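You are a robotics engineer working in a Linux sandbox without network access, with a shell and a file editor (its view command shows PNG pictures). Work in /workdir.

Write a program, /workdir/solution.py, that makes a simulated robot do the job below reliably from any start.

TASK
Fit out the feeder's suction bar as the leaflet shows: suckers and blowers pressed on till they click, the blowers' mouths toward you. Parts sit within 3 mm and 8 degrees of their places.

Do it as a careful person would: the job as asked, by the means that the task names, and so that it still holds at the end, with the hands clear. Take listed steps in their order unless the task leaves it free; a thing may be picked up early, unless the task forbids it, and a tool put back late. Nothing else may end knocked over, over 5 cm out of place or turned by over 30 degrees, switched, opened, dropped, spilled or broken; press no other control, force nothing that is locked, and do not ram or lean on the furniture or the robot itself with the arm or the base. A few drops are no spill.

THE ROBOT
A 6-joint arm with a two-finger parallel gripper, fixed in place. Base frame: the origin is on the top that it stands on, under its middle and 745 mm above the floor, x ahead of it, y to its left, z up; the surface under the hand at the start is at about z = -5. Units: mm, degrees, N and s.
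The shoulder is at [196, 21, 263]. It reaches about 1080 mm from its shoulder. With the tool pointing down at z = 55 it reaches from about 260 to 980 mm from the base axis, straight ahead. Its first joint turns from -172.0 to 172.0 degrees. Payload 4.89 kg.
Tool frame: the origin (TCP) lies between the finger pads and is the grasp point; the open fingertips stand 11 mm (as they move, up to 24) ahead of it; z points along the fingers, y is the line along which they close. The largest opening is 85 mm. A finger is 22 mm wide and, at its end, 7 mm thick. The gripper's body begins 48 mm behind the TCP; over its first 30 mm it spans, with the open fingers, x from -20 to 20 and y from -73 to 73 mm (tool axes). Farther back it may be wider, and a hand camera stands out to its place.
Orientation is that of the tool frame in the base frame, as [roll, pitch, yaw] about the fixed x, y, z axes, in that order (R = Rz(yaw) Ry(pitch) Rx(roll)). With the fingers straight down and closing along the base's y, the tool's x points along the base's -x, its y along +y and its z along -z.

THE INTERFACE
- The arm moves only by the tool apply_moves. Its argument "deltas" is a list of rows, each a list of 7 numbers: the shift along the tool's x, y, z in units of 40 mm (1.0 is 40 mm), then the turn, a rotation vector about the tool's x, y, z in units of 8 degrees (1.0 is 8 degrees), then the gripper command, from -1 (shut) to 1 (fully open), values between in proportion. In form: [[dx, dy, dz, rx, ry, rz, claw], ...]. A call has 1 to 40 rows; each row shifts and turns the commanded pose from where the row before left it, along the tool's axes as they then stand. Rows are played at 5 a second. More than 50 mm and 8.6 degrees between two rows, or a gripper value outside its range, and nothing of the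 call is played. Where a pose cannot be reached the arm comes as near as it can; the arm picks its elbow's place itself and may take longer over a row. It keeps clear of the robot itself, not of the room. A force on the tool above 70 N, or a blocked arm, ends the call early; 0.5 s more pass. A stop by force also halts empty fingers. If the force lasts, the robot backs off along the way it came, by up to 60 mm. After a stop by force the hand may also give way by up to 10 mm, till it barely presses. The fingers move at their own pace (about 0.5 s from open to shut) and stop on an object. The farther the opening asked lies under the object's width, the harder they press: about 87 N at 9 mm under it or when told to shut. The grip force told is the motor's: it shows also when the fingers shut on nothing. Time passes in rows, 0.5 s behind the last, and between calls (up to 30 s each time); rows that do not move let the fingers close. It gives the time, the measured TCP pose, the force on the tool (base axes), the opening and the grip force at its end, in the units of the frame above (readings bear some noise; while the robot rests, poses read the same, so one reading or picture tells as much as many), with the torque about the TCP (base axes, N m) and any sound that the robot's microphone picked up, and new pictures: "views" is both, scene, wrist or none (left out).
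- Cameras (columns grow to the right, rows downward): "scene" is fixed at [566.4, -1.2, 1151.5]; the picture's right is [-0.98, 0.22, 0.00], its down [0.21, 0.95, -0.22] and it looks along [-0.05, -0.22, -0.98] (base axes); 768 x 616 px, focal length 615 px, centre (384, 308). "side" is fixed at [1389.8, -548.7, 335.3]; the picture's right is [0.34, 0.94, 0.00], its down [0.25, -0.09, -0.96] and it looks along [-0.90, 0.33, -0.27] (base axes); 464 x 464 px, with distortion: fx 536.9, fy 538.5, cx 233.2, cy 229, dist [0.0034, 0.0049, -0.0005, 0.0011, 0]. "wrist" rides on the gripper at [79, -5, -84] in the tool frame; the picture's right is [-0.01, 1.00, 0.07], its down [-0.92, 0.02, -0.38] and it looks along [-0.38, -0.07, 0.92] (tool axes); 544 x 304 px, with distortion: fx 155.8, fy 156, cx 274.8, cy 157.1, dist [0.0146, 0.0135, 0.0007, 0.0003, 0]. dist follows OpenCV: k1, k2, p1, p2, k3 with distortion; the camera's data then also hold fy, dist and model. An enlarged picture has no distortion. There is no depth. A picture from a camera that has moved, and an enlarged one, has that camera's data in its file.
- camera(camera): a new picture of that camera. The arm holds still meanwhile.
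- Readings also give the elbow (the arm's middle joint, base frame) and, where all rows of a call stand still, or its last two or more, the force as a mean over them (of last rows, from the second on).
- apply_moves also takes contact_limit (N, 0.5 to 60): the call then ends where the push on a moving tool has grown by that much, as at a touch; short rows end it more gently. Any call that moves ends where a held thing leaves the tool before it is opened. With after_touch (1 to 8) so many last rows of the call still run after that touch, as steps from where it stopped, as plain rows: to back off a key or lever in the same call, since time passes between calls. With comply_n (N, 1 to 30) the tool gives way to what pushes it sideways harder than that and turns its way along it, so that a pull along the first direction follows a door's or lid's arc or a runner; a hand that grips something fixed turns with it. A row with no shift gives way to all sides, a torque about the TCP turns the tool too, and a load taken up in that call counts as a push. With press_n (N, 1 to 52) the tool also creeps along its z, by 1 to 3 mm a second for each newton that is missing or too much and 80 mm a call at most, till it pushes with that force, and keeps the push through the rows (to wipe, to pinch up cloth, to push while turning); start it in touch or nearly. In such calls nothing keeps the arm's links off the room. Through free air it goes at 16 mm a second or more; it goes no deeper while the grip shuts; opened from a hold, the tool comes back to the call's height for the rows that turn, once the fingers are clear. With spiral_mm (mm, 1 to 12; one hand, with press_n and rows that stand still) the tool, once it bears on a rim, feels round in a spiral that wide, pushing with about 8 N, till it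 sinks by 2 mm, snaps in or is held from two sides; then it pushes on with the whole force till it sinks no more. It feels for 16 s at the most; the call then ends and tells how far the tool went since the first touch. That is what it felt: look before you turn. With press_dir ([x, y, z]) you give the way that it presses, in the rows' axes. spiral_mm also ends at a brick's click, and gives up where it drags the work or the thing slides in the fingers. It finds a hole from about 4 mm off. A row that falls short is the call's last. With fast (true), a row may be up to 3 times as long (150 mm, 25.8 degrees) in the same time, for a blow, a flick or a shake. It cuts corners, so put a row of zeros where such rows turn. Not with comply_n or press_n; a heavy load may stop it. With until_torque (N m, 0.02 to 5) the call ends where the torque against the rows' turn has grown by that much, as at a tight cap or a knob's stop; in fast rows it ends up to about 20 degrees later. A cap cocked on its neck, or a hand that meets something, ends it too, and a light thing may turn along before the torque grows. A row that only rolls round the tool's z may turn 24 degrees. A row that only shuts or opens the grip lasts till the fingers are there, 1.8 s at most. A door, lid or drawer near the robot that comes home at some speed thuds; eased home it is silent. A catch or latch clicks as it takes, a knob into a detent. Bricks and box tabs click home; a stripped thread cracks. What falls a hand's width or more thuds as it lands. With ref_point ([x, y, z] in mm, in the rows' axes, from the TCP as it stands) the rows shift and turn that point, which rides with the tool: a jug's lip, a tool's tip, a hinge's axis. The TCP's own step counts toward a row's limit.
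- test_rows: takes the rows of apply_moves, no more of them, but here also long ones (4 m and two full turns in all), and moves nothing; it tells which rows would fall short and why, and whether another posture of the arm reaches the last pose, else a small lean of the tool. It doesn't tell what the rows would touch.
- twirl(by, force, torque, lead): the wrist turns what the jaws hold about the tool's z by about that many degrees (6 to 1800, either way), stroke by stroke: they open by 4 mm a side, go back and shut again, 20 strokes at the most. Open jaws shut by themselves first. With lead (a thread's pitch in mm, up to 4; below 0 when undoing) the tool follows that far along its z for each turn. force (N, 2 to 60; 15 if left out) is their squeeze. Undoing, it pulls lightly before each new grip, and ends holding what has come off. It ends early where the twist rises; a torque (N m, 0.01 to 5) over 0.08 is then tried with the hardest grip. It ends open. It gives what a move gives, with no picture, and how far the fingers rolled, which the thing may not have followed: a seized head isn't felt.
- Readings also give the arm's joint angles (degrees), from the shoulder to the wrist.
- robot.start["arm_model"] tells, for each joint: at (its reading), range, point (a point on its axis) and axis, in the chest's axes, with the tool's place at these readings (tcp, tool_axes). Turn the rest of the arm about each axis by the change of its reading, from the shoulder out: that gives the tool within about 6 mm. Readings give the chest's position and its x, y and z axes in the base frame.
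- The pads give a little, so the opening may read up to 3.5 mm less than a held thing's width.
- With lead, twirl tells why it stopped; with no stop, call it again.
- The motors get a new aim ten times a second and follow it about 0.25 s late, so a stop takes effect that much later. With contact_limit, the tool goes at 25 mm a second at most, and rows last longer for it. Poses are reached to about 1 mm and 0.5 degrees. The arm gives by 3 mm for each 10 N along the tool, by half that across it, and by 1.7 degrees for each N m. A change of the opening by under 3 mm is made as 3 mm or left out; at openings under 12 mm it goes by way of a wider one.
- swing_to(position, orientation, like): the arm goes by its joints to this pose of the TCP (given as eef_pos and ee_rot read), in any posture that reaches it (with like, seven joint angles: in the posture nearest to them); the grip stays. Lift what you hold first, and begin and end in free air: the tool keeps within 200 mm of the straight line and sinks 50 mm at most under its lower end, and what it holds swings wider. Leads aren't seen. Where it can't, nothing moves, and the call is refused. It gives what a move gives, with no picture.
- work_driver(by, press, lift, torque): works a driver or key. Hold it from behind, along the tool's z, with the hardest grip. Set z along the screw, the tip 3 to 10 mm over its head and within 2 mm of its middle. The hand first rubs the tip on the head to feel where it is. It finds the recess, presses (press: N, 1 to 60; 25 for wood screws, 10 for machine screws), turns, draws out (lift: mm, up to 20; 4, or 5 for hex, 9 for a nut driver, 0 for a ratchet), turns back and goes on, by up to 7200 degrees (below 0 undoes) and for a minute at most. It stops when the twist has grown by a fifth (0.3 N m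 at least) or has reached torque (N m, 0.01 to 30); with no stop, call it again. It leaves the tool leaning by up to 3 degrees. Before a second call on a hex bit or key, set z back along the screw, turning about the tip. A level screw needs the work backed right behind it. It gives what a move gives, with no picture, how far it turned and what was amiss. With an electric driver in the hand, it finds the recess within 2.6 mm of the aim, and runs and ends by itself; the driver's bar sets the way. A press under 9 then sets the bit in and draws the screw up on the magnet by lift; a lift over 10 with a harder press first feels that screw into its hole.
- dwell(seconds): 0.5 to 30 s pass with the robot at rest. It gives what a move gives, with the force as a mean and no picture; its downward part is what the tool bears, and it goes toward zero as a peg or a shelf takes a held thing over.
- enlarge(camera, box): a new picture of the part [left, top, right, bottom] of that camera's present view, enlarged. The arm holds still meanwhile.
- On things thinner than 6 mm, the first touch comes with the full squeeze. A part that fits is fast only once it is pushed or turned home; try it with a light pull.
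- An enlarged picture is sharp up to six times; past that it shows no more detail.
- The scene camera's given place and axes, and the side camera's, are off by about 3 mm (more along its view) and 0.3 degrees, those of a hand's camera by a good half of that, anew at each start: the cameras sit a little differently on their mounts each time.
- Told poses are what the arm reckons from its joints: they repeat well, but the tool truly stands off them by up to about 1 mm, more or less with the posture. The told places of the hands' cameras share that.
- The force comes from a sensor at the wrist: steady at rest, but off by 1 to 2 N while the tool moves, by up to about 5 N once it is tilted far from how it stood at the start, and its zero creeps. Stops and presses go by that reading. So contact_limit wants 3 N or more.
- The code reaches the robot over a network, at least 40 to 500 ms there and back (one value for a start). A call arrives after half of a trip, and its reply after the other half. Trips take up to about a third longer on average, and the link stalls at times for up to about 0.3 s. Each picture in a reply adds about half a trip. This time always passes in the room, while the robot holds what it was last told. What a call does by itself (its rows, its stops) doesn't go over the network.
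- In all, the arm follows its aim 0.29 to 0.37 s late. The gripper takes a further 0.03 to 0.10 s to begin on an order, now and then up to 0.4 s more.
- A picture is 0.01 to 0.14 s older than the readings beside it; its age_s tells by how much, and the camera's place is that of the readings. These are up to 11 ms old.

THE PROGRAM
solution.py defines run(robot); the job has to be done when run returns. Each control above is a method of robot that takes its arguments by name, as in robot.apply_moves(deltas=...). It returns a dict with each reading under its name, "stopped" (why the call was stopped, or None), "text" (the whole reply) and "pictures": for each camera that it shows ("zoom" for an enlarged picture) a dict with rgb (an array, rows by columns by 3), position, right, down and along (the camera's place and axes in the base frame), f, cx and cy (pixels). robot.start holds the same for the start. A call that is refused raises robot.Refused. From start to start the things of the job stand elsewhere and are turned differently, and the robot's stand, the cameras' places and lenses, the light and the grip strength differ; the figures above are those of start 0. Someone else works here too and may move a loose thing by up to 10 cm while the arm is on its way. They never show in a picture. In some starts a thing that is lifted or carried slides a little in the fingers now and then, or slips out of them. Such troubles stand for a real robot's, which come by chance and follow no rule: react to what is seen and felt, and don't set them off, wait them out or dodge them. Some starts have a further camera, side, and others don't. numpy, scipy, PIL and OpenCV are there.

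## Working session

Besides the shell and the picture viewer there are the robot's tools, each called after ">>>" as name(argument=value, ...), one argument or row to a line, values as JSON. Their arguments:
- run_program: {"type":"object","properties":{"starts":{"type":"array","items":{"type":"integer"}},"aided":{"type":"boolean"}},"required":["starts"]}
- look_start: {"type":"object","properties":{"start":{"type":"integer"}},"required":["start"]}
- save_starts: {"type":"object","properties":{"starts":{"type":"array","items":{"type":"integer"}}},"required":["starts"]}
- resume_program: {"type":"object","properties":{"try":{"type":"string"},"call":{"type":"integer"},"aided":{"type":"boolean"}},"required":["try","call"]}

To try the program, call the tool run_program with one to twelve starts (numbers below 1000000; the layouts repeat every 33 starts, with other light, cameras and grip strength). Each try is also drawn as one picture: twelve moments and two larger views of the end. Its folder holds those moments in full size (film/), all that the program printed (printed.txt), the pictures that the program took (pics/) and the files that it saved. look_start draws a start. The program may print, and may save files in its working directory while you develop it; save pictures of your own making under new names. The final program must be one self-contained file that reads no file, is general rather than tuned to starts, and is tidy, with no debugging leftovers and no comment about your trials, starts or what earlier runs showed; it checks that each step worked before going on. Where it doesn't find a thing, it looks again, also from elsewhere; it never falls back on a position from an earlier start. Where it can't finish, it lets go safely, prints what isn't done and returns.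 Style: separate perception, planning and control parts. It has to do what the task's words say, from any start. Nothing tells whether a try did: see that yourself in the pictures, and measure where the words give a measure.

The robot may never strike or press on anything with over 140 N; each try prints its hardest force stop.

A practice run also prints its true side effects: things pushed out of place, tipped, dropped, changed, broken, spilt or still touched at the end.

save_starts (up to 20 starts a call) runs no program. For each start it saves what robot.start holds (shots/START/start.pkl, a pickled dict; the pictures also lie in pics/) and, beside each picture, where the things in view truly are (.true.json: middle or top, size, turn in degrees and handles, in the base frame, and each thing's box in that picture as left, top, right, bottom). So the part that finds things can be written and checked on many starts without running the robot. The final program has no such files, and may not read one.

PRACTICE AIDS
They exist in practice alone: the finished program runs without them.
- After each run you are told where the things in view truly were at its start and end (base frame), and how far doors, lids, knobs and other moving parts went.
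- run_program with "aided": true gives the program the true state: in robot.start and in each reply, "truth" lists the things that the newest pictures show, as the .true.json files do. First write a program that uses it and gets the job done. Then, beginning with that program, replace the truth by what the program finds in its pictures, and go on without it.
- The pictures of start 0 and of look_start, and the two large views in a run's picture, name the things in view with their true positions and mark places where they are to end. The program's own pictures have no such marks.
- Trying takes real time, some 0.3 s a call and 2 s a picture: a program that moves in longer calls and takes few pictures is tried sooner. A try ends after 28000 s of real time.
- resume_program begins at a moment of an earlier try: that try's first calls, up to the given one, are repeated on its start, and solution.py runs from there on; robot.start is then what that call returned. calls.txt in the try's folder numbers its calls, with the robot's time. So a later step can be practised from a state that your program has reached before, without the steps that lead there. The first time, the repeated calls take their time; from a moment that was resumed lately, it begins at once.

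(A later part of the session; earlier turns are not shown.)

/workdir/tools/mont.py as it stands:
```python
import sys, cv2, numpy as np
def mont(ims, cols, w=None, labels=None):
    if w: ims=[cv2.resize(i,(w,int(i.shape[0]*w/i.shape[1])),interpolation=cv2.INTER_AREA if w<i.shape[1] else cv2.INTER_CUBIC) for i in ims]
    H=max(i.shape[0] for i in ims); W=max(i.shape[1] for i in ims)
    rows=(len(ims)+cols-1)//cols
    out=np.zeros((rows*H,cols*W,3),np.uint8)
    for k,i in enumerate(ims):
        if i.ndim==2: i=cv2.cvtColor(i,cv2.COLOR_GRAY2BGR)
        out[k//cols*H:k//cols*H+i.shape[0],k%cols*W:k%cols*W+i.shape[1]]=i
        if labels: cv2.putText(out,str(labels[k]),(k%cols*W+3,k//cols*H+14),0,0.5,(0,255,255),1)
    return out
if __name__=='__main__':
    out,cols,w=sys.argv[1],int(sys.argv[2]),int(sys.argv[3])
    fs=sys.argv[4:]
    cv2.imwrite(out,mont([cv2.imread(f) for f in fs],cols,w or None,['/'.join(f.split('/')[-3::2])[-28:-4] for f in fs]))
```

```bash
cd /workdir && cat src/44_job.py dev/common.py dev/short.py dev/drops.py tools/build.sh tools/ld.py tools/cases.py tools/ed.py
```

```text
class Fitter:
    """Does the handling, one checked step at a time."""
    MOST_STEPS, MOST_REPEATS = 50, 7     # for the two parts of one kind, and of one and the same setback

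    def __init__(self, arm, scout):
        self.arm, self.scout, self.world = arm, scout, arm.world
        self.pressed = set()     # (kind, seat) of the parts that clicked or bore the hardest press
        self.misses = 0          # of the seat, with the present load

    def fit(self, kind):
        """Fit both parts of a kind. Each round does what the state of the work calls for."""
        setbacks = []
        for _ in range(self.MOST_STEPS):
            try:
                unfinished = [seat for seat in kind.seats if self.fault(kind, seat)]
                begun = [seat for seat in unfinished if (kind, seat) in self.world.seated]
                if self.arm.load:
                    self._deliver(kind)
                elif begun:
                    self._finish(kind, begun[0])
                elif unfinished:
                    self._fetch(kind)
                else:
                    return
            except Setback as setback:
                print(f"{kind.name}: {setback}")
                setbacks.append(str(setback))
                if setbacks.count(str(setback)) == self.MOST_REPEATS:
                    break
        raise Setback(f"gave up on the {kind.name}s")

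    def fault(self, kind, seat):
        """What is still to be done for a part, or None."""
        part = self.world.seated.get((kind, seat))
        if part is None:
            return "put on"
        height, angle = self.world.bar.misfit(part, seat)
        if abs(angle) > MOUTH_TOLERANCE:
            return "turned"
        if (kind.clicks or height > HEIGHT_TOLERANCE) and (kind, seat) not in self.pressed:
            return "pressed home"
        return None

    def _fetch(self, kind):
        """Take up a part of this kind, or a neighbour that is in its way."""
        arm, world = self.arm, self.world
        if not any(part.kind is kind for part in world.loose):
            self.scout.take_stock([kind])
        grasp = None
        for _ in range(5):
            grasp = grasp or choose_grasp(world, kind, arm.pose)
            if grasp is None:
                for part in [part for part in world.loose if part.kind is kind]:
                    self.scout.forget(part)
                raise Setback("none is in sight and within reach")
            log('fetch', grasp.part.kind.colour, grasp.part.middle, 'tilt %.0f' % grasp.part.tilt, desc(grasp.pose, world.bar), 'w %.0f' % grasp.width)  #DEV
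            arm.travel(grasp.hover, grasp.opening)
            planned, grasp = grasp, grasp.moved_to(self.scout.look_again(grasp.part))
            if grasp is None or grasp_cost(world, grasp) == np.inf:
                grasp = None
            elif is_near(planned.pose, grasp.pose, 8):
                return self._grasp(grasp)
        raise Setback("no grasp stayed valid")

    def _grasp(self, grasp):
        arm, world = self.arm, self.world
        lift = plan_lift(world, grasp)[1]
        if not is_near(arm.pose, grasp.hover, 12):
            arm.travel(grasp.hover, grasp.opening)
        arm.line(grasp.pose @ shift(-Z * (HOVER - 15)))
        if arm.line(grasp.pose, 4, contact_limit=LIGHT_TOUCH):
            arm.settle(grasp.pose)
        elif arm.distance_to(grasp.pose) < 3:
            log('   touched early by', arm.position - grasp.pose[:3, 3])  #DEV
            arm.nudge(Z)
        else:
            log('   touched early by', arm.position - grasp.pose[:3, 3])  #DEV
            arm.line(grasp.hover)
            raise Setback("the fingers met something on the way in")
        astray = apply(inverse(arm.pose), grasp.pose[:3, 3]) * (1, 0, 1)
        load = Load(grasp.load.part.moved(astray), grasp.width)
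        arm.set_opening(grasp.width - SQUEEZE)
        log('   grip %.1f of %.1f, %.0f N' % (arm.opening, grasp.width, arm.grip_force), arm.force)  #DEV
        if not arm.feels(load):
            arm.set_opening(grasp.opening)
            arm.withdraw()
            raise Setback("the fingers did not get hold of it")
        arm.load, self.misses = load, 0
        world.loose.remove(grasp.part)
        arm.follow(lift)

    def _deliver(self, kind):
        """Bring the load on a seat if it is due and can go there, or else set it down in the open."""
        arm, world = self.arm, self.world
        if not arm.feels(arm.load):
            return self._note_loss()
        due = arm.load.part.kind is kind and self.misses < 3
        self.misses += 1
        placement = (due and plan_seating(world, arm.load, arm.pose)[1]) or plan_set_down(world, arm.load, arm.pose)[1]
        if placement is None:
            raise Setback("there is no place for what the hand holds")
        log('deliver', placement.seat.x if placement.seat else 'BENCH', desc(placement.pose, world.bar), 'descent %.1f' % placement.descent)  #DEV
        arm.travel(shift(Z * placement.descent) @ placement.pose)
        if placement.seat:
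            self._put_on(placement)
        else:
            self._set_down(placement)

    def _note_loss(self):
        """The load is gone. It may have fallen on its seat; otherwise it will be sought on the bench."""
        arm, kind = self.arm, self.arm.load.part.kind
        arm.load = None
        print(f"a {kind.name} slipped out of the fingers")
        for seat in self.world.free_seats(kind):
            if np.linalg.norm((self.world.bar.home(kind, seat)[:3, 3] - fingertip_edge(arm.pose))[:2]) < 30:
                self.scout.inspect(kind, seat)
        self.scout.take_stock([kind])

    def _aim(self, placement):
        """The hand's goal for a placement, corrected by how the load and the seat appear together."""
        arm, world = self.arm, self.world
        target = placement.pose @ arm.load.part.pose
        for _ in range(3):
            offset = self.scout.look_at_load(placement.seat)
            previous, placement = placement, replace(placement, pose=target @ inverse(arm.load.part.pose))
            log('   aim: bar', offset @ world.bar.pose[:3, :3], 'hand', apply(inverse(previous.pose), placement.pose[:3, 3]), rotation_between(previous.pose, placement.pose))  #DEV
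            if is_near(previous.pose, placement.pose, 2.5):
                return shift(offset) @ placement.pose
            if placement_cost(world, arm.load, placement) == np.inf:
                break
            arm.line(shift(Z * placement.descent) @ placement.pose)
        raise Setback("it has shifted in the fingers")

    def _put_on(self, placement):
        arm, seat, kind = self.arm, placement.seat, self.arm.load.part.kind
        goal, clicks = self._aim(placement), arm.clicks
        meeting = shift(Z * (placement.descent - STAND_OFF)) @ goal

        def is_engaged():
            log('   depth %.1f' % (meeting[2, 3] - arm.position[2]), 'side', (arm.position - goal[:3, 3])[:2], 'F', arm.force, 'grip %.1f %.0f' % (arm.opening, arm.grip_force))  #DEV
            return meeting[2, 3] - arm.position[2] > LEAST_ENGAGEMENT - 1.5

        if arm.line(shift(Z * 3) @ meeting, 5, contact_limit=LIGHT_TOUCH):
            arm.settle(shift(Z * 3) @ meeting)
        if arm.feels(arm.load):
            arm.line(goal, 2, contact_limit=FIRM_TOUCH)
        if arm.feels(arm.load) and not is_engaged() and arm.distance_to(meeting) < 4:
            log('   spiral')  #DEV
            arm.follow([], rest=3, press_n=FIRM_TOUCH, press_dir=(-arm.pose[2, :3]).tolist(), spiral_mm=3)
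        if not is_engaged():
            arm.line(shift(Z * STAND_OFF) @ meeting, 8)
            raise Setback("it did not go on its seat")
        self._let_go(placement.opening)
        if arm.clicks > clicks:
            self.pressed.add((kind, seat))
        self._check(kind, seat)

    def _set_down(self, placement):
        arm = self.arm
        arm.line(placement.pose, 4, contact_limit=LIGHT_TOUCH)
        part = arm.load.part.at(arm.pose @ arm.load.part.pose)
        self._let_go(placement.opening)
        self.world.loose.append(part)
        self.scout.look_again(part)

    def _let_go(self, opening):
        self.arm.set_opening(opening)
        self.arm.load = None
        self.arm.withdraw()

    def _check(self, kind, seat):
        if self.scout.inspect(kind, seat) is None:
            self.pressed.discard((kind, seat))
            raise Setback("it does not show on its seat")
        log('   seated: height %.1f angle %.1f' % self.world.bar.misfit(self.world.seated[kind, seat], seat), err(self.world.seated[kind, seat]))  #DEV

    def _finish(self, kind, seat):
        part = self.world.seated[kind, seat]
        if self.fault(kind, seat) == "turned":
            self._twist(part, self.world.bar.misfit(part, seat)[1])
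        elif self._press(part, seat):
            self.pressed.add((kind, seat))
        self._check(kind, seat)

    def _come_in(self, stroke, short):
        """Bring the hand to just short of a stroke's first pose."""
        if stroke is None:
            raise Setback("there is no room for the hand at its seat")
        self.arm.travel(stroke.poses[0] @ shift(-Z * HOVER), stroke.opening)
        goal = shift(Z * short) @ stroke.poses[0]
        if not self.arm.line(goal, 5, contact_limit=LIGHT_TOUCH):
            self.arm.withdraw()
            raise Setback("the fingers met something over its seat")
        self.arm.settle(goal)

    def _twist(self, part, angle):
        arm = self.arm
        stroke = plan_twist(self.world, part, angle, arm.pose)
        log('twist %.0f' % angle, stroke and desc(stroke.poses[0], self.world.bar))  #DEV
        self._come_in(stroke, 0)
        arm.set_opening(part.width - SQUEEZE)
        arm.follow(stroke.poses[1:], contact_limit=2 * FIRM_TOUCH)
        log('   twisted, grip %.1f' % arm.opening, arm.force, arm.stopped)  #DEV
        self._let_go(stroke.opening)

    def _press(self, part, seat):
        """Press a part down with the fingertips, harder step by step and without any push sideways.

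        Returns whether it clicked, or bore the whole force and is as low as it should be.
        """
        arm, kind = self.arm, part.kind
        opening = 0 if kind.has_mouth else max(part.width - 11, 2 * kind.seats[0].radius + 3)
        stroke = plan_press(self.world, part.top, opening, arm.pose, part)
        log('press', stroke and desc(stroke.poses[0], self.world.bar))  #DEV
        self._come_in(stroke, 5)
        above, zero, clicks = arm.pose, arm.rest(), arm.clicks
        hardest, push, sunk = HARDEST_PRESS if kind.clicks else 2 * FIRM_TOUCH, np.zeros(3), np.zeros(3)
        arm.nudge(-Z * (kind.travel + 7), 2, contact_limit=LIGHT_TOUCH)
        _z = arm.position[2]  #DEV
        for _ in range(25):
            step = np.r_[push[:2] / SIDEWAYS_STIFFNESS, -1.8]
            if arm.clicks > clicks or push[2] > hardest or not arm.nudge(step, rest=2):
                break
            push, sunk = arm.force - zero, sunk + step
        log('   pressed', push, 'touch at %.1f, end %.1f' % (_z - above[2, 3] + 5, arm.position[2] - above[2, 3] + 5), 'side', (arm.position - above[:3, 3])[:2])  #DEV
        height, _ = self.world.bar.misfit(part.moved(fingertip_edge(arm.pose) - part.top), seat)
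        log('   felt height %.1f' % height)  #DEV
        arm.nudge(-sunk, 5)
        arm.line(above @ shift(-Z * (HOVER - 5)), 12)
        return arm.clicks > clicks or (push[2] > hardest and height < HEIGHT_TOLERANCE)

    def leave(self):
        """Put down whatever is still held, and take the hand away from the work."""
        arm, world = self.arm, self.world
        if arm.load:
            placement = plan_set_down(world, arm.load, arm.pose)[1]
            with suppress(Setback):
                if placement:
                    arm.travel(shift(Z * placement.descent) @ placement.pose)
            arm.nudge(Z * (world.bar.bench_level - arm.position[2]), 4, contact_limit=LIGHT_TOUCH)
            self._let_go(arm.load.width + 8)
        clear = viewpoint(world, arm.position * (1, 1, 0) + Z * max(arm.position[2], 250),
                          azimuth(arm.pose[:3, 1]) + 90, arm.asked_opening)
        if clear is not None:
            arm.travel(clear)


def run(robot):
    arm = Arm(robot)
    scout = Scout(arm, Cameras(robot, arm))
    fitter = Fitter(arm, scout)
    try:
        scout.survey()
        for kind in LEAFLET_ORDER:
            fitter.fit(kind)
    except Setback as setback:
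        print(f"stopping: {setback}")
    with suppress(Setback):
        fitter.leave()
    undone = [f"a {kind.name} is not {fitter.fault(kind, seat)}"
              for kind in LEAFLET_ORDER for seat in kind.seats if fitter.fault(kind, seat)]
    print("not done: " + "; ".join(undone) if undone else "the suction bar is fitted out")
import pickle, time, os
np.set_printoptions(precision=1,suppress=True,linewidth=190)
NOW=[0.0]; TRUTH=[]; _LOG=[]; _N=[0]; _CASES=[]
def log(*a):
    with open('log.txt','a') as f: print('%5.0f'%NOW[0],*a,file=f)
_print=print
def print(*a,**k):
    if 'file' not in k: log('PRINT',*a)
    _print(*a,**k)
def desc(pose,bar):
    return 'yaw %.0f lean %.0f'%(wrap(azimuth(pose[:3,1])+90-azimuth(bar.pose[:3,0])),np.degrees(np.arcsin(pose[2,0])))
def err(part):
    if not part: return ''
    c=apply(part.frame,(8,0,10)) if part.kind.has_mouth else part.middle
    ts=[t for t in TRUTH if t['name']==part.kind.name]
    if not ts: return ''
    t=min(ts,key=lambda t:np.linalg.norm(c-t['centre']))
    return 'ERR %s tilt %.0f/%s'%(c-t['centre'],part.tilt,t['tilt'])+(' yaw %.0f/%s'%(azimuth(part.pose[:3,0]),t['yaw']) if part.kind.has_mouth else '')
def note_fit(view,part,support,others):
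    _N[0]+=1
    im=np.ascontiguousarray(view.rgb[:,:,::-1]).copy()
    if part:
        for u,v in np.round(view.project(apply(part.frame,shown_contour(part,view,others)[:,:3]))).astype(int): im[v,u]=(0,255,0)
    cv2.putText(im,'%d %.2f'%(_N[0],support),(5,20),0,0.7,(0,255,255),2)
    cv2.imwrite('fit%03d.jpg'%_N[0],im)
    log('      fit%03d'%_N[0],part and part.kind.colour,'sup %.2f'%support,part and (bool(has_colour(view,part,others)),round(part.tilt)))
def _record(f):
    def g(view,*a):
        def enc(x):
            if isinstance(x,Part): return ('part',x.kind.name,x.pose,x.scale)
            if isinstance(x,Bar): return ('bar',x.pose,x.scale)
            if isinstance(x,Kind): return ('kind',x.name)
            if isinstance(x,Seat): return ('seat',x.x)
            if isinstance(x,list): return [enc(y) for y in x]
            return x
        v={k:getattr(view,k) for k in('size','axes','eye','focal','centre','dist','bench_tint')}; v['png']=cv2.imencode('.png',view.rgb)[1]
        v['boxes']=[(b.pose,b.half) for b in view.blockers if isinstance(b,Box)]; v['caps']=[(b.start,b.end,b.radius) for b in view.blockers if isinstance(b,Capsule)]
        with open('cases.pkl','ab') as h: pickle.dump((f.__name__,_N[0]+1,v,[enc(x) for x in a],list(TRUTH)),h)
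        return f(view,*a)
    return g
find_resting,find_held,find_seated,bar_offset=map(_record,(find_resting,find_held,find_seated,bar_offset))
def patch(robot):
    p=robot.start.setdefault('pictures',{})
    if 'wrist' not in p or 'scene' not in p:
        for c in('scene','wrist'):
            r=robot.camera(camera=c); p[c]=r['pictures'][c]
        if 'eef_pos' not in robot.start:
            r=robot.dwell(seconds=0.5)
            robot.start.update({k:v for k,v in r.items() if k!='pictures'})
_D=[0]
def dump(arm,**more):
    w=arm.world; _D[0]+=1
    if _D[0]>3: return
    P=lambda p:(p.kind.name,p.pose,p.scale)
    hm=w.height_map and (w.height_map.origin,w.height_map.heights,w.height_map.field.astype(np.float16))
    pickle.dump(dict(start={k:arm.robot.start[k] for k in('arm_model','chest position')},cam=w.hand.camera_pose,bar=w.bar and (w.bar.pose,w.bar.scale),hm=hm,loose=[P(p) for p in w.loose],seated=[(s.x,P(p)) for (k,s),p in w.seated.items()],pose=arm.pose,joints=arm.joints,load=arm.load and (P(arm.load.part),arm.load.width),**more),open('dump%d.pkl'%_D[0],'wb'))
def run(robot):
    arm = Arm(robot); cams=Cameras(robot, arm); scout = Scout(arm, cams); world=arm.world
    arm.asked_opening = TRAVEL_OPENING
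    arm.nudge(Z * max(LOOKOUT_LEVEL - arm.position[2], 0), 30)
    world.bar = scout._find_bar()
    for goal in lookouts(world, world.bar.pose, TRAVEL_OPENING):
        poses=route(world,arm.pose,arm.joints,goal,30,None)
        rows = [np.r_[apply(inverse(a), b[:3, 3]) / 40, rotation_between(a, b) / 8,0].tolist() for a, b in zip([arm.pose] + poses, poses)]
        r=robot.test_rows(deltas=rows[:40])
        g=[world.gaps(p,30)[4] for p in poses]
        arm.follow(poses)
        log(len(rows),goal[:3,3],arm.position,'J',world.kinematics.joints(goal),arm.joints,'gaps',np.array(g).round())
        log({k:(v if k!='text' else v[:700]) for k,v in r.items() if k!='pictures'})
def _none(view,*a): return None
_none.__name__='dropped'
_rec=_record(_none)
def run(robot):
    arm = Arm(robot); cams=Cameras(robot, arm); scout = Scout(arm, cams); scout.survey(); fitter=Fitter(arm,scout); world=arm.world
    rng=np.random.default_rng(int(abs(arm.position[0])))
    todo=list(world.loose); KN={k.name:k for k in LEAFLET_ORDER}
    todo=[p for p in todo if not p.kind.has_mouth]+[p for p in todo if p.kind.has_mouth][:1]
    for part in todo:
        try:
            part=min(world.loose,key=lambda p:np.linalg.norm(p.middle-part.middle))
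            g=plan_grasp(world,part,arm.pose,False)
            if g is None: continue
            arm.travel(g.hover,g.opening); g=g.moved_to(scout.look_again(part)); fitter._grasp(g)
            pl=plan_set_down(world,arm.load,arm.pose)[1]
            arm.travel(shift(Z*90)@pl.pose)
            goal=arm.pose@turn(Y*rng.uniform(20,75))
            if world.tightness([goal],50)<np.inf: arm.line(goal)
            p=arm.load.part.at(pl.pose@arm.load.part.pose)
            arm.set_opening(arm.load.width+8); arm.load=None; world.loose.append(p)
        except Setback as e: log('setback',e); arm.set_opening(50); arm.load=None
    TT={}
    for _ in scout._tour(lookouts(world, world.bar.pose, TRAVEL_OPENING)[::2]):
        for cam in ('scene','wrist'):
            for t in robot.camera(camera=cam).get('truth') or []:
                if t['name'] in KN and (t['tilt']>5):
                    TT[t['name'],tuple(np.round(np.array(t['centre'])/8))]=t
                    spot=np.array(t['centre'])+(3,-2,0)
                    if cams._geometry(cam).shows(spot[None])[0]: _rec(cams.zoom(cam,spot,48),KN[t['name']],spot,world.bar,[])
    for t in TT.values():
        log(t)
        spot=np.array(t['centre'])+(3,-2,0)
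        if spot[2]>-30:
          for _ in scout._tour(close_viewpoints(world,spot,TRAVEL_OPENING,arm.pose)):
            _rec(cams.zoom('wrist',spot,48),KN[t['name']],spot,world.bar,[])
#!/bin/bash
cd /workdir
if [ "$1" = final ]; then cat src/*.py | grep -v '#DEV' > solution.py; else cat src/*.py dev/common.py "$@" > solution.py; fi
python3 -m py_compile solution.py && wc -l solution.py
import glob,sys,time,pickle
sys.path.insert(0,'/workdir/tools')
from u import load,rect
from mont import mont
for _f in sorted(glob.glob('/workdir/src/*.py')): exec(compile(open(_f).read(),_f,'exec'))
np.set_printoptions(precision=2,suppress=True,linewidth=170)
def draw(view,pts,up=2,col=(0,255,0),im=None,gain=1.0):
    if im is None: im=cv2.resize(np.clip(view.rgb[:,:,::-1]*gain,0,255).astype(np.uint8),None,fx=up,fy=up,interpolation=cv2.INTER_CUBIC)
    for u,v in (view.project(pts)+.5)*up-.5:
        if 0<=u<im.shape[1]-1 and 0<=v<im.shape[0]-1: im[int(round(v)),int(round(u))]=col
    return im
def log(*a): pass
def note_fit(*a): pass
KINDS={k.name:k for k in LEAFLET_ORDER}
def cases(d):
    def dec(x):
        if isinstance(x,list): return [dec(y) for y in x]
        if isinstance(x,tuple):
            return {'part':lambda:Part(KINDS[x[1]],x[2],x[3]),'bar':lambda:Bar(x[1],x[2]),'kind':lambda:KINDS[x[1]],'seat':lambda:[s for s in SEATS if s.x==x[1]][0]}[x[0]]()
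        return x
    out=[]
    with open(d+'/cases.pkl','rb') as f:
        while True:
            try: name,n,v,a,T=pickle.load(f)
            except EOFError: break
            view=View(dict(rgb=cv2.imdecode(v['png'],1),right=v['axes'][:,0],down=v['axes'][:,1],along=v['axes'][:,2],position=v['eye'],f=v['focal'][0],fy=v['focal'][1],cx=v['centre'][0]+.5,cy=v['centre'][1]+.5,dist=v['dist']),blockers=[Box(p,-h,h) for p,h in v['boxes']]+[Capsule(*c) for c in v.get('caps',[])],bench_tint=v.get('bench_tint'))
            out.append((name,n,view,[dec(x) for x in a],T))
    return out
def crop(view,part,r=22,size=400,contour=True):
    c=view.project(part.middle); h=r*view.pixels_per_mm(part.middle); up=size/2/h
    M=np.array([[up,0,size/2-c[0]*up],[0,up,size/2-c[1]*up]])
    im=cv2.warpAffine(view.rgb[:,:,::-1].copy(),M,(size,size),flags=cv2.INTER_CUBIC)
    if contour:
        for p in view.project(apply(part.frame,shown_contour(part,view,[])[:,:3])):
            u,v=np.round(M@np.r_[p,1]).astype(int)
            if 0<=u<size-1 and 0<=v<size-1: im[v,u]=(255,0,255); im[v,u+1]=(255,0,255)
    return im
def undump(f):
    D=pickle.load(open(f,'rb')); P=lambda t:Part(KINDS[t[0]],t[1],t[2])
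    w=World(Kinematics(D['start']),Hand(D['cam'])); w.bar=D['bar'] and Bar(*D['bar'])
    if D['hm']:
        w.height_map=HeightMap.__new__(HeightMap); w.height_map.origin,w.height_map.heights,w.height_map.field=D['hm'][0],D['hm'][1],D['hm'][2].astype(float)
    w.loose=[P(t) for t in D['loose']]; w.seated={(KINDS[t[0]],[s for s in SEATS if s.x==x][0]):P(t) for x,t in D['seated']}
    D['load']=D['load'] and Load(P(D['load'][0]),D['load'][1])
    return w,D
def edit(p,*pairs):
    p='/workdir/src/'+p if '/' not in p else p
    s=open(p).read()
    for pr in pairs:
        if len(pr)==2:
            assert s.count(pr[0])==1,(p,pr[0],s.count(pr[0])); s=s.replace(*pr)
        else:
            i=s.index(pr[0]); j=s.index(pr[1],i+1) if pr[1] else len(s); s=s[:i]+pr[2]+s[j:]
    open(p,'w').write(s)
```

```bash
cd /workdir && cat src/24_bench.py src/26_parts.py src/22_findbar.py
```

```text
def disc(radius):
    return cv2.getStructuringElement(cv2.MORPH_ELLIPSE, (2 * int(radius) + 1,) * 2)


def silhouette(view, point_sets):
    """Mask of the pixels that the hulls of some point sets cover."""
    mask = np.zeros(view.rgb.shape[:2], np.uint8)
    for points in point_sets:
        cv2.fillConvexPoly(mask, cv2.convexHull(np.round(view.project(points)).astype(np.int32)), 1)
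    return mask > 0


def pixels_round_bar(view, bar):
    """Rows and columns of pixels most of which show the bench."""
    nearby = apply(bar.pose, lattice((X, 380, 20), (Y, 160, 20)) - Z * BAR_HEIGHT)
    return tuple(np.round(view.project(nearby[view.shows(nearby)])).astype(int).T[::-1])


def bench_tint(views, bar):
    return np.median(np.vstack([view.tint[pixels_round_bar(view, bar)] for view in views]), 0)


def bare_bench(view, bar):
    """Mask of the bench: the even stretch of one colour that lies round the bar."""
    seeds = pixels_round_bar(view, bar)
    if len(seeds[0]) < 40:
        return np.zeros(view.rgb.shape[:2], bool)
    brightness = np.log(cv2.GaussianBlur(view.rgb.astype(np.float32), (0, 0), 1.5) + 5).mean(2)
    alike = ((np.linalg.norm(view.tint - np.median(view.tint[seeds], 0), axis=2) < 0.11)
             & (np.abs(brightness - np.median(brightness[seeds])) < 0.7))
    even = cv2.blur(view.slope ** 2, (3, 3)) < max(2.2 * np.median(view.slope[seeds]), 0.012) ** 2
    labels, count = ndimage.label(cv2.morphologyEx((alike & even).astype(np.uint8), cv2.MORPH_OPEN, disc(2)))
    wanted = np.bincount(labels[seeds], minlength=count + 1) > 0.06 * len(seeds[0])
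    return cv2.morphologyEx((wanted[labels] & (labels > 0)).astype(np.uint8), cv2.MORPH_CLOSE, disc(3)) > 0


class HeightMap:
    """How high the other things on the bench may stand. A ray that ends on bare bench is free."""
    CELL, REACH, TALLEST = 10.0, 950.0, 330.0

    def __init__(self, views, bar, parts, root):
        run = np.arange(-self.REACH, self.REACH + 1, self.CELL)
        cells = np.dstack([*np.meshgrid(run, run, indexing="ij"), np.zeros((len(run), len(run)))])
        cells += (*bar.centre[:2], bar.bench_level + self.CELL / 2)
        self.origin = cells[0, 0]
        known = [box.corners() for box in bar.boxes] + [part.points for part in parts]
        self.heights = self._carve(cells, views, [self._free_pixels(view, bar, known) for view in views])
        by_shoulder = np.linalg.norm((cells - root)[..., :2], axis=2) < 250
        self.heights[by_shoulder] = np.minimum(self.heights[by_shoulder], root[2] - 90)
        self.heights[STAND_PLATE.distance(cells * (1, 1, 0) + Z * STAND_PLATE.pose[2, 3]) < 25] = 0
        solid = np.arange(0, self.TALLEST + 120, self.CELL) < self.heights[..., None]
        outside, inside = ndimage.distance_transform_edt(~solid), ndimage.distance_transform_edt(solid)
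        self.field = np.where(solid, 0.5 - inside, outside - 0.5) * self.CELL

    @staticmethod
    def _free_pixels(view, bar, known):
        free = cv2.dilate(bare_bench(view, bar).astype(np.uint8), disc(2))
        free |= cv2.dilate(silhouette(view, known).astype(np.uint8), disc(5)) & cv2.dilate(free, disc(16))
        free = cv2.morphologyEx(free, cv2.MORPH_CLOSE, disc(3))
        free[[0, -1]], free[:, [0, -1]] = 0, 0
        return free

    def _carve(self, cells, views, masks):
        levels = np.arange(0, self.TALLEST, self.CELL)

        def votes(images):
            return np.array([sum(sample(image, view.project(cells + Z * level)) for view, image in zip(views, images))
                             for level in levels])

        free = votes(masks) > 0
        heights = np.where(free.any(0), free.argmax(0) * self.CELL, self.TALLEST)
        # What hides bare bench from several places is there, even if the bench shows beneath it.
        bare, hiding = np.uint8(heights == 0), []
        for view, mask in zip(views, masks):
            ground = view.on_level(np.dstack(np.meshgrid(*map(np.arange, view.size))), self.origin[2])
            hidden = sample(bare, (ground - self.origin)[..., 1::-1] / self.CELL) & (mask == 0)
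            hidden[hidden > 0] = view.shows(ground[hidden > 0])
            hiding.append(cv2.morphologyEx(hidden, cv2.MORPH_OPEN, disc(3)))
        eyes = np.array([view.eye for view in views])
        shares = [1 / np.sum(np.linalg.norm(eyes - eye, axis=1) < 60) for eye in eyes]
        seen = (votes([np.float32(image * share) for image, share in zip(hiding, shares)]) > 2.1) & ~free
        seen = ndimage.binary_opening(seen, np.ones((2, 2, 2)))
        return np.maximum(heights, (seen * (levels + self.CELL)[:, None, None]).max(0))

    def distance(self, points):
        return ndimage.map_coordinates(self.field, ((points - self.origin) / self.CELL).T, order=1, mode="nearest")


USUAL_COLOUR_SHARE = {"steel": 0.16, "brass": 0.12, "black": 0.75, "blue": 0.7, "red": 0.65}


def ramp(values, low, high):
    return np.clip((values - low) / (high - low), 0, 1)


def colour_evidence(view, bench_colour):
    """For each part colour, how much each pixel looks like it, judged against the bench's colour."""
    rgb = cv2.GaussianBlur(view.rgb.astype(np.float32), (0, 0), 0.6)
    red, green, blue = np.moveaxis(np.log((rgb + 8) / np.float32(bench_colour + 8)), 2, 0)
    evidence = {"red": ramp(red - green, 0.6, 1.0), "blue": ramp(blue - red, 0.4, 0.8)}
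    glaring_yellow = ramp(rgb[..., :2].min(2), 235, 248) * ramp(rgb[..., 1] - rgb[..., 2], 35, 60)
    evidence["brass"] = (np.maximum(ramp(green - blue, 0.1, 0.45) * ramp(red - blue, 0.35, 0.7), glaring_yellow)
                         * (1 - cv2.dilate(evidence["red"], disc(3))))
    neutral = 1 - cv2.dilate(np.max(list(evidence.values()), 0), disc(2))
    evidence["black"] = neutral * ramp(-(red + green + blue) / 3, 0.35, 0.65)
    evidence["steel"] = neutral * ramp(view.slope, 0.03, 0.15)
    return evidence


class Overview:
    """A whole picture laid flat on the bench, in which spots of the parts' colours are sought."""
    CELL, REACH = 2.0, 760.0

    def __init__(self, view, bar):
        self.view, self.bar = view, bar
        run = np.arange(-self.REACH, self.REACH, self.CELL)
        self.spots = np.dstack([*np.meshgrid(run, run), np.zeros((len(run), len(run)))])
        self.spots += (*bar.centre[:2], bar.bench_level + 14)
        self.pixels = view.project(self.spots)
        weight = np.float32(bare_bench(view, bar))
        local_colour = ((cv2.blur(view.rgb * weight[..., None], (61, 61)) + 0.01 * view.bench_colour)
                        / (cv2.blur(weight, (61, 61))[..., None] + 0.01))
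        self.evidence = colour_evidence(view, local_colour)
        in_picture = np.all((self.pixels > 0) & (self.pixels < view.size - 1), -1)
        self.on_bench = in_picture & (cv2.blur(sample(weight, self.pixels), (45, 45)) > 0.1)

    def sightings(self, kind, known, most=4):
        """Places that may hold a part of this kind besides the known ones, the likeliest first."""
        shapes = [box.corners(2) for box in self.bar.boxes] + [part.points for part in known]
        unexplained = 1 - cv2.dilate(np.uint8(silhouette(self.view, shapes)), disc(2))
        evidence = sample(np.float32(self.evidence[kind.colour] * unexplained), self.pixels)
        radius = np.hypot(*np.mgrid[-25:26, -25:26]) * self.CELL
        middle, ring = radius < kind.spread, (radius > 1.4 * kind.spread + 8) & (radius < 1.4 * kind.spread + 18)
        response = cv2.filter2D(evidence, -1, middle / middle.sum() - 1.5 * ring / ring.sum()) * self.on_bench
        peaks = (response > 0.1) & (response == cv2.dilate(response, np.ones((21, 21))))
        spots = self.spots[peaks][np.argsort(-response[peaks])]
        return spots[self.view.shows(spots)][:most] if len(spots) else spots


def likeliest_spots(leads, most=4):
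    """The distinct spots of some (merit, spot), those that came up most often and most clearly first."""
    groups = []
    for merit, spot in leads:
        group = next((group for group in groups if np.linalg.norm(group[1] - spot) < 20), None)
        if group:
            group[0] += merit + 0.1
        else:
            groups.append([merit, spot])
    return [spot for _, spot in sorted(groups, key=lambda group: -group[0])[:most]]


def shown_contour(part, view, others):
    contour = part.contour_from(view.eye)
    return contour[view.shows(apply(part.frame, contour[:, :3]), others)]


def has_colour(view, part, others):
    """Whether the picture's colours fit a part. Metal mirrors its surroundings, so less is asked of it."""
    points = apply(part.frame, shown_contour(part, view, others)[:, :3])
    if len(points) < 12:
        return False
    pixels = view.project(points + 0.2 * (part.middle - points))
    shares = {colour: sample(image, pixels).mean() for colour, image in view.colours.items()}
    foreign = max(shares[colour] for colour in ("red", "blue", "brass") if colour != part.kind.colour)
    return foreign < 0.3 and shares[part.kind.colour] >= {"steel": 0, "brass": 0.03}.get(part.kind.colour, 0.2)


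def isolation(view, part, others):
    """From 1 if a part's colour ends at its outline, with bench all round, to 0 if it is a piece of something else."""
    covered = np.uint8(silhouette(view, [apply(part.frame, piece) for piece in convex_pieces(part.kind)]))
    outside, inside = (cv2.distanceTransform(mask, cv2.DIST_L2, 3) / view.pixels_per_mm(part.middle)
                       for mask in (1 - covered, covered))

    def shown(mask, level):
        pixels = np.argwhere(mask)[::5]
        return tuple(pixels[view.shows(view.on_level(pixels[:, ::-1], level), others)].T)

    ring, body = shown((outside > 2) & (outside < 5), part.points[:, 2].min()), shown(inside > 0.8, part.middle[2])
    if min(len(ring[0]), len(body[0])) < 10:
        return 0.0
    colour = view.colours[part.kind.colour]
    contrast = (colour[body].mean() - colour[ring].mean()) / USUAL_COLOUR_SHARE[part.kind.colour]
    return ramp(view.bench_likeness[ring].mean(), 0.55, 0.95) * ramp(contrast, 0.55, 1.0)


def fit_part(view, part, others, slides, turns, distort=np.eye(4)):
    """Fit a part to a view. It may slide and turn about its middle by some vectors, whose lengths
    tell how much is likely. Returns the part and the share of its contour that lies on edges."""
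    freedom = np.array([[*way, 0, 0, 0] for way in slides] + [[0, 0, 0, *axis] for axis in turns], float)
    unscale = np.diag([1 / part.scale] * 3 + [1])

    def moved(values):
        step = values @ freedom
        return part.turned(step[3:]).moved(step[:3])

    def contour_in(frame, _):
        return shown_contour(part.at(np.linalg.solve(distort, frame) @ unscale), view, others)

    values, support = fit_contours([view], contour_in, lambda values, _: distort @ moved(values).frame,
                                   np.ones(len(freedom)), (2.5, 1.5, 1.0, 0.6))
    part = moved(values)
    share_shown = len(shown_contour(part, view, others)) / len(part.contour_from(view.eye))
    return part, support * min(share_shown / 0.6, 1)


def best_guesses(view, guesses, others, shifts, count, distort=np.eye(4)):
    """The guesses at a part that agree best with a view, each moved by the best of some shifts."""
    trials = []
    for guess in guesses:
        contour = shown_contour(guess, view, others)
        if len(contour) >= 30:
            offset, score = best_shift(view, distort @ guess.frame, contour, shifts, 0.9)
            trials.append((score, guess.moved(offset)))
    return [guess for _, guess in sorted(trials, key=lambda trial: -trial[0])[:count]]


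def best_fit(view, fits, others):
    """The best of some (part, merit). It has no merit unless the part's colour is there too."""
    part, merit = max(fits, key=lambda fit: fit[1], default=(None, 0.0))
    note_fit(view, part, merit, others)  #DEV
    return part, merit if merit > 0 and has_colour(view, part, others) else 0.0


def find_resting(view, kind, spot, bar, others):
    """The part of this kind that rests on the bench near a spot, in whichever way, and how sure that is."""
    foot, fits = np.array([*spot[:2], bar.bench_level]), []
    others = [other for other in others + bar.boxes if other.distance(spot) < 70]
    teetering = [resting_pose(kind, turn(Y * kind.lying_tilt / 2))] * kind.soft
    for rest in resting_poses(kind) + teetering:
        is_round = abs(rest[2, 2]) > 0.99 and not kind.has_mouth
        guesses = [Part.resting(kind, rest, foot, yaw, bar.scale) for yaw in range(0, 360, 360 if is_round else 12)]
        guesses = [guess.moved((foot - guess.middle) * (1, 1, 0)) for guess in guesses]
        for guess in best_guesses(view, guesses, others, lattice((X, 14, 1.5), (Y, 14, 1.5)), 3):
            turns = (10 * Z,) + (6 * unit(np.cross(Z, guess.axis)),) * (kind.soft and not is_round)
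            part, support = fit_part(view, guess, others, (3 * X, 3 * Y), turns)
            is_usual = abs(part.tilt - 90 * kind.has_mouth) < 1
            fits.append((part, support * isolation(view, part, others) * (1 if is_usual else 0.9)))
    return best_fit(view, fits, others)


def find_held(view, expected, hand, opening):
    """The part between the pads. It is where it is expected, unless it shows to have slid down or tipped."""
    closing = hand[:3, 1]
    aside = unit(np.cross(expected.middle - view.eye, closing))
    squash = min((opening + 0.5) / expected.width, 1.0) if expected.kind.soft else 1.0
    distort = hand @ np.diag([1, squash, 1, 1]) @ inverse(hand)
    spin = (6 * expected.axis,) * expected.kind.has_mouth
    kept = fit_part(view, expected, [], (0.4 * aside, closing), spin, distort)
    guesses = [expected.turned(closing * angle) for angle in range(-40, 41, 8)]
    guesses = best_guesses(view, guesses, [], lattice((Z, 12, 1)), 3, distort)
    slid = max((fit_part(view, guess, [], (5 * Z, closing), (10 * closing, *spin), distort)
                for guess in [kept[0]] + guesses), key=lambda fit: fit[1])
    for _n, _f in (('kept', kept), ('slid', slid)): log('      held', _n, (_f[0].middle - expected.middle) @ hand[:3, :3], 'ang %.1f sup %.2f' % (angle_between(_f[0].axis, expected.axis), _f[1]), 'squash %.2f' % squash)  #DEV
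    stayed = abs((kept[0].middle - expected.middle) @ aside) < 1.0 and kept[1] > 0.75 * slid[1]
    return best_fit(view, [kept] if stayed else [kept, slid], [])


def find_seated(view, kind, seat, bar, others):
    """The part of this kind that is on a seat, home or not."""
    home = Part(kind, bar.home(kind, seat), bar.scale)
    guesses = [home.turned(Z * angle) for angle in range(0, 360, 8 if kind.has_mouth else 360)]
    guesses = best_guesses(view, guesses, [], np.arange(0, kind.travel)[:, None] * Z, 2)
    turns = (X, Y) + (10 * Z,) * kind.has_mouth
    return best_fit(view, [fit_part(view, guess, others, (0.3 * X, 0.3 * Y, 4 * Z), turns) for guess in guesses], others)


def spot_bar(view, around):
    """The likeliest bright strip of the bar's size near a point, as a rough bar."""
    cell, reach = 3.0, 150
    run = np.arange(-reach, reach + 1) * cell
    grid = np.dstack([*np.meshgrid(run, run), np.zeros((len(run), len(run)))])
    brightness = view.tone.min(2)
    best = (-np.inf, None)
    for yaw in range(0, 180, 3):
        frame = shift((*around[:2], ROUGH_BENCH_LEVEL + BAR_HEIGHT * USUAL_SCALE)) @ turn(Z * yaw)
        flat = sample(brightness, view.project(apply(frame, grid)))
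        strips, spots = cv2.blur(flat, (19, 3)), cv2.blur(flat, (3, 7))

        def at(image, x, y):
            return np.roll(image, (-round(y / cell), -round(x / cell)), (0, 1))

        sides = [np.minimum(at(strips, x, 10), at(strips, x, -10)) - np.maximum(at(strips, x, 27), at(strips, x, -27))
                 for x in (-114, -57, 0, 57, 114)]
        ends = [at(spots, 136 * end, 0) - at(spots, 157 * end, 0) for end in (1, -1)]
        contrast = np.mean(np.minimum(sides + ends, 0.5), 0)[50:-50, 50:-50]
        if contrast.max() > best[0]:
            place = grid[50:-50, 50:-50].reshape(-1, 3)[cv2.blur(contrast, (3, 3)).argmax()]
            best = (contrast.max(), Bar(frame @ shift(place), USUAL_SCALE))
    return best[1]


def shown_bar_contour(frame, view, others=()):
    return Bar.contour()[view.shows(apply(frame, Bar.contour()[:, :3]), others)]


def outline_bar(view, bar):
    """Lay a rough bar on its edges in one view, at the height that it is taken to have."""
    shifts = lattice((X, 14, 2), (Y, 14, 2))
    trials = []
    for yaw, scale in itertools.product((-3, -1.5, 0, 1.5, 3), (0.92, 0.95, 0.98, 1.01, 1.04)):
        trial = Bar(bar.pose @ turn(Z * yaw), scale)
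        offset, score = best_shift(view, trial.frame, Bar.contour(), shifts, 1.5)
        trials.append((score, Bar(shift(offset) @ trial.pose, scale)))
    bar = max(trials, key=lambda trial: trial[0])[1]

    def moved(values):
        return Bar(bar.pose @ shift((*values[:2], 0)) @ turn(Z * values[2]), bar.scale + values[3])

    values, support = fit_contours([view], shown_bar_contour, lambda values, _: moved(values).frame,
                                   (5, 5, 2, 0.03), (3, 1.5))
    return moved(values), support


def measure_bar(views, bar, level_is_known):
    """The bar's pose and size, the wrist camera's offset and the support, from several wrist views."""
    def moved(values):
        return Bar(shift(values[:3]) @ bar.pose @ turn(Z * values[3]), bar.scale + values[4])

    values, support = fit_contours(views, shown_bar_contour,
                                   lambda values, view: shift(-view.axes @ values[5:]) @ moved(values).frame,
                                   (10, 10, 0.001 if level_is_known else 10, 2, 0.03, 2, 2, 2), (9, 5, 2.5, 1.2))
    return moved(values), values[5:], support


def face_bar(views, bar):
    """The bar turned so that its brass nipple lies at +x and its dark label at -y."""
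    def merit(trial):
        nipple = apply(trial.frame, NIPPLE + lattice((X, 12, 2)))
        front = apply(trial.frame, lattice((X, 80, 2)) + (0, -BAR_HALF_WIDTH, NIPPLE[2]))
        total = 0.0
        for view in views:
            if (view.eye - trial.centre) @ trial.pose[:3, 1] < 0:
                tone = sample(view.tone, view.project(front)).mean(1)
                total += np.median(np.r_[tone[:12], tone[-12:]]) - np.percentile(tone[22:-22], 25)
                total += sample(view.colours["brass"], view.project(nipple)).mean()
        return total

    return max(bar, Bar(bar.pose @ turn(Z * 180), bar.scale), key=merit)


def bar_offset(view, bar, seat, others):
    """How far the bar appears from its measured place, judged by its edges near a seat."""
    def contour_in(frame, _):
        contour = shown_bar_contour(frame, view, others)
        return contour[np.abs(contour[:, 0] - seat.x) < 60]

    values, support = fit_contours([view], contour_in, lambda values, _: shift((*values, 0)) @ bar.frame,
                                   (1, 1), (3, 1.5, 0.8))
    return np.array([*values, 0.0]) * (support > 0.25)
```

```bash
cd /workdir && cat src/20_view.py; ls runs | tail -30; ls shots | head -50
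```

```text
# ======================================================================================
# Perception
# ======================================================================================


class View:
    """One picture with its camera; offset corrects the camera's place, in its own axes."""

    def __init__(self, picture, offset=(0.0, 0.0, 0.0), blockers=(), bench_tint=None):
        self.rgb = np.asarray(picture["rgb"])
        self.size = np.array(self.rgb.shape[1::-1])
        self.axes = np.column_stack([picture["right"], picture["down"], picture["along"]])
        self.eye = np.asarray(picture["position"], float) + self.axes @ offset
        self.focal = np.array([picture["f"], picture.get("fy", picture["f"])], float)
        self.centre = np.array([picture["cx"], picture["cy"]]) - 0.5
        self.dist = picture.get("dist")
        self.blockers, self.bench_tint = list(blockers), bench_tint
        self._blurred = {}

    def project(self, points):
        local = (np.asarray(points, float) - self.eye) @ self.axes
        flat = np.clip(local[..., :2] / np.maximum(local[..., 2:], 1e-3), -50, 50)
        if self.dist is not None:
            k1, k2, p1, p2, k3 = self.dist
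            x, y = flat[..., 0], flat[..., 1]
            r2 = np.minimum(x * x + y * y, 1.3 * np.sum((self.size / 2 / self.focal) ** 2))
            gain = 1 + r2 * (k1 + r2 * (k2 + r2 * k3))
            flat = np.stack([x * gain + 2 * p1 * x * y + p2 * (r2 + 2 * x * x),
                             y * gain + 2 * p2 * x * y + p1 * (r2 + 2 * y * y)], -1)
        return flat * self.focal + self.centre

    def on_level(self, pixels, z):
        """Where the rays through these pixels meet the level plane at height z."""
        flat = (np.asarray(pixels, float) - self.centre) / self.focal
        if self.dist is not None:
            flat = cv2.undistortPoints(flat.reshape(-1, 1, 2), np.eye(3),
                                       np.asarray(self.dist, float)).reshape(flat.shape)
        rays = flat @ self.axes[:, :2].T + self.axes[:, 2]
        return self.eye + rays * (z - self.eye[2]) / np.minimum(rays[..., 2:], -1e-3)

    def pixels_per_mm(self, point):
        return self.focal[0] / max((point - self.eye) @ self.axes[:, 2], 1.0)

    def shows(self, points, others=()):
        """Whether points lie in the picture, hidden neither by the robot nor by some other things."""
        pixels = self.project(points)
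        shown = np.all((pixels > 2) & (pixels < self.size - 3), -1)
        for thing in (*self.blockers, *others):
            shown &= ~thing.hides(self.eye, points)
        return shown

    def trace(self, pose, contour):
        """Pixels and unit normals of a contour that stands at a pose, and how long each piece appears."""
        pixels = self.project(apply(pose, contour[:, :3]))
        along = self.project(apply(pose, contour[:, :3] + 0.1 * contour[:, 3:])) - pixels
        return pixels, unit(np.c_[-along[:, 1], along[:, 0]]), np.linalg.norm(along, axis=1)

    @cached_property
    def tone(self):
        """Logarithmic colours, in which an edge's contrast does not depend on the light."""
        return cv2.GaussianBlur(np.log(self.rgb.astype(np.float32) + 40), (0, 0), 0.8)

    @cached_property
    def tint(self):
        """Logarithmic colours less their brightness, which are much the same in light and shade."""
        colour = np.log(cv2.GaussianBlur(self.rgb.astype(np.float32), (0, 0), 1.5) + 5)
        return colour - colour.mean(2, keepdims=True)

    @cached_property
    def bench_likeness(self):
        """How much each pixel has the bench's tint, which may differ a little from picture to picture."""
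        some = self.tint[::4, ::4].reshape(-1, 3)
        alike = some[np.linalg.norm(some - self.bench_tint, axis=1) < 0.09]
        here = np.median(alike, 0) if len(alike) > 0.2 * len(some) else self.bench_tint
        return 1 - ramp(np.linalg.norm(self.tint - np.float32(here), axis=2), 0.05, 0.10)

    @cached_property
    def bench_colour(self):
        return np.average(self.rgb.reshape(-1, 3), 0, self.bench_likeness.ravel() + 1e-3)

    @cached_property
    def colours(self):
        return colour_evidence(self, self.bench_colour)

    @cached_property
    def slope(self):
        xx, _, yy = gradient_tensor(self.tone)
        return np.sqrt(xx + yy)

    @cached_property
    def detail(self):
        """The tone without its gentle changes, such as shadows and sheen."""
        return self.tone - cv2.GaussianBlur(self.tone, (0, 0), 4)

    @cached_property
    def gradients(self):
        return gradient_tensor(self.detail)

    @cached_property
    def grain(self):
        """Typical gradient where there is no edge."""
        xx, _, yy = self.gradients
        return max(float(np.sqrt(np.median(xx + yy))), 0.003)

    @cached_property
    def edge_field(self):
        """Edge direction as cosine and sine of twice its angle, fading to zero on plain ground."""
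        xx, xy, yy = self.gradients
        return np.dstack([xx - yy, 2 * xy]) * (self.clearness / (xx + yy + 1e-9))[..., None]

    @cached_property
    def sharp_slope(self):
        xx, _, yy = self.gradients
        return np.minimum(np.sqrt(xx + yy), self.slope)

    @cached_property
    def clearness(self):
        return self.sharp_slope ** 2 / (self.sharp_slope ** 2 + (3 * self.grain) ** 2)

    def blurred_edges(self, pixels):
        pixels = max(round(pixels, 1), 0.5)
        if pixels not in self._blurred:
            self._blurred[pixels] = cv2.GaussianBlur(self.edge_field, (0, 0), pixels)
        return self._blurred[pixels]


def gradient_tensor(image):
    gx, gy = (cv2.Scharr(image, cv2.CV_32F, *order, scale=1 / 32) for order in ((1, 0), (0, 1)))
    return (gx * gx).sum(2), (gx * gy).sum(2), (gy * gy).sum(2)


def doubled(normals):
    """Cosine and sine of twice the angle of some unit vectors."""
    return np.c_[normals[:, 0] ** 2 - normals[:, 1] ** 2, 2 * normals[:, 0] * normals[:, 1]]


def sample(image, pixels):
    """Bilinear values of an image at an array of pixels."""
    flat = np.asarray(pixels, np.float32).reshape(-1, 2)
    rows = np.pad(flat, ((0, -len(flat) % 1024), (0, 0))).reshape(-1, 1024, 2)
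    values = cv2.remap(image, rows, None, cv2.INTER_LINEAR, borderMode=cv2.BORDER_REPLICATE)
    return values.reshape(-1, *image.shape[2:])[:len(flat)].reshape(pixels.shape[:-1] + image.shape[2:])


def best_shift(view, pose, contour, shifts, blur):
    """The shift of a pose that lays its contour best on edges of the same direction, and its score."""
    _, normals, shares = view.trace(pose, contour)
    wanted = doubled(normals) * (shares / shares.sum())[:, None]
    field = view.blurred_edges(blur * view.pixels_per_mm(pose[:3, 3]))
    pixels = view.project(apply(pose, contour[:, :3]) + shifts[:, None])
    scores = (sample(field, pixels) * wanted).sum((1, 2))
    return shifts[scores.argmax()], scores.max()


def lattice(*axes):
    """All sums of steps along some directions, each given as (direction, reach, step)."""
    runs = [np.arange(-(reach // step), reach // step + 1)[:, None] * step * direction
            for direction, reach, step in axes]
    return np.array([sum(steps) for steps in itertools.product(*runs)])


def find_edges(view, pixels, normals, reach):
    """Distance along each normal to the likeliest edge, and a weight for that edge's clearness."""
    count = int(np.ceil(reach)) + 2
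    offsets = np.arange(-count, count + 1)
    across = pixels[:, None] + offsets[:, None] * normals[:, None]
    tones, field = sample(view.tone, across), sample(view.edge_field, across[:, 2:-2])
    slope = np.linalg.norm(tones[:, 2:] - tones[:, :-2], axis=2) / 2
    before, middle, after = slope[:, :-2], slope[:, 1:-1], slope[:, 2:]
    clear = np.linalg.norm(field, axis=2) * ramp((unit(field) * doubled(normals)[:, None]).sum(2), 0.4, 0.8)
    merit = clear * np.sqrt(middle) * np.exp(-(offsets[2:-2] / reach) ** 2)
    merit *= (middle >= before) & (middle > after)
    pick = np.arange(len(pixels)), merit.argmax(1)
    bend = np.maximum(2 * middle[pick] - before[pick] - after[pick], 1e-9)
    found = offsets[2:-2][pick[1]] + np.clip((after[pick] - before[pick]) / (2 * bend), -0.5, 0.5)
    return found, clear[pick] * (merit[pick] > 0)


def robust_step(misses, weights, parameters, spreads, usual_miss):
    """One Gauss-Newton step that plays down large misses and draws the parameters toward zero."""
    now, pull = misses(parameters), 0.3
    slopes = np.column_stack([(misses(parameters + 0.01 * step) - now) / 0.01 for step in np.diag(spreads)])
    change = np.zeros(len(spreads))
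    for _ in range(8):
        trusted = slopes.T * weights ** 2 / (1 + ((now + slopes @ change) / usual_miss) ** 2)
        change = -np.linalg.solve(trusted @ slopes + pull * np.eye(len(spreads)),
                                  trusted @ now + pull * parameters / spreads)
    return parameters + change * spreads


def share_found(found, normals, lengths):
    """The share of a contour that was found, less if its edges of some one direction were not."""
    facing = 1.01 + doubled(unit(normals)) @ circle((0, 0, 0), 1, 8)[:, :2].T
    least = min(np.average(found, weights=lengths * column) for column in facing.T)
    return (np.average(found, weights=lengths) + least) / 2


def fit_contours(views, contour_in, pose_in, spreads, reaches):
    """Fit parameters so that contours lie on the edges in some views.

    pose_in(parameters, view) places the model, contour_in(pose, view) gives what is visible of it.
    The parameters start at zero and are expected within their spreads. Edges are sought within
    each of the reaches in turn. Returns the parameters and the share of contour found on an edge.
    """
    spreads = np.asarray(spreads, float)
    parameters, support = np.zeros(len(spreads)), 0.0
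    for reach in reaches:
        matches = []
        for view in views:
            pose = pose_in(parameters, view)
            contour = contour_in(pose, view)
            if len(contour) >= 12:
                density = view.pixels_per_mm(apply(pose, contour[:, :3].mean(0)))
                pixels, normals, lengths = view.trace(pose, contour)
                found, weights = find_edges(view, pixels, normals, max(reach * density, 2.0))
                matches.append((view, contour[:, :3], pixels + found[:, None] * normals,
                                normals / density, weights, lengths))
        if not matches:
            return parameters, 0.0

        def misses(values):
            return np.concatenate([((view.project(apply(pose_in(values, view), points)) - goals) * across).sum(1)
                                   for view, points, goals, across, *_ in matches])

        normals, weights, lengths = (np.concatenate([match[k] for match in matches]) for k in (3, 4, 5))
        parameters = robust_step(misses, weights, parameters, spreads, max(reach / 4, 0.3 / density))
        support = share_found(weights * (np.abs(misses(parameters)) < max(0.35, 0.8 / density)), normals, lengths)
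    return parameters, support


007_start1
008_start1
009_start1
010_start0
011_start1
011_start2
011_start3
011_start4
011_start5
011_start6
012_start1
012_start11
012_start13
012_start2
012_start3
012_start6
012_start8
012_start9
013_start1
013_start2
013_start3
013_start4
013_start6
013_start7
014_start0
014_start12
014_start35
014_start5
015_start12
015_start5
0
1
10
11
12
13
14
15
16
17
18
19
2
3
4
5
6
7
8
9
```

```bash
cd /workdir && grep -rl "blocked" runs/*/log.txt runs/*/printed.txt runs/*/calls.txt 2>/dev/null | head -20; grep -h "blocked" runs/*/calls.txt | cut -c1-200 | head -20; ls shots/5 shots/5/pics
```

```text
runs/011_start5/log.txt
runs/014_start12/log.txt
runs/014_start5/log.txt
runs/015_start12/log.txt
runs/015_start5/log.txt
shots/5:
pics
start.pkl

shots/5/pics:
000_scene.json
000_scene.png
000_scene.true.json
000_side.json
000_side.png
000_side.true.json
000_wrist.json
000_wrist.png
000_wrist.true.json
```

```bash
cd /workdir && ls runs/015_start5 runs/015_start5/film runs/015_start12/film; ls shots/*/pics/000_side.png; python3 tools/mont.py /tmp/m.png 4 450 $(ls shots/*/pics/000_side.png | head -12)
```

```text
runs/015_start12/film:
00_0s.png
01_0s.png
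02_2s.png
03_2s.png
04_3s.png
05_3s.png
06_11s.png
07_11s.png
08_24s.png
09_24s.png
10_25s.png
11_25s.png

runs/015_start5:
calls.txt
film
film.png
log.txt
pics
printed.txt
solution.py

runs/015_start5/film:
00_0s.png
01_2s.png
02_2s.png
03_2s.png
04_2s.png
05_8s.png
06_8s.png
07_14s.png
08_14s.png
09_21s.png
10_21s.png
11_21s.png
shots/0/pics/000_side.png
shots/1/pics/000_side.png
shots/10/pics/000_side.png
shots/11/pics/000_side.png
shots/12/pics/000_side.png
shots/13/pics/000_side.png
shots/14/pics/000_side.png
shots/15/pics/000_side.png
shots/16/pics/000_side.png
shots/17/pics/000_side.png
shots/18/pics/000_side.png
shots/19/pics/000_side.png
shots/2/pics/000_side.png
shots/3/pics/000_side.png
shots/4/pics/000_side.png
shots/5/pics/000_side.png
shots/6/pics/000_side.png
shots/7/pics/000_side.png
shots/8/pics/000_side.png
shots/9/pics/000_side.png
```

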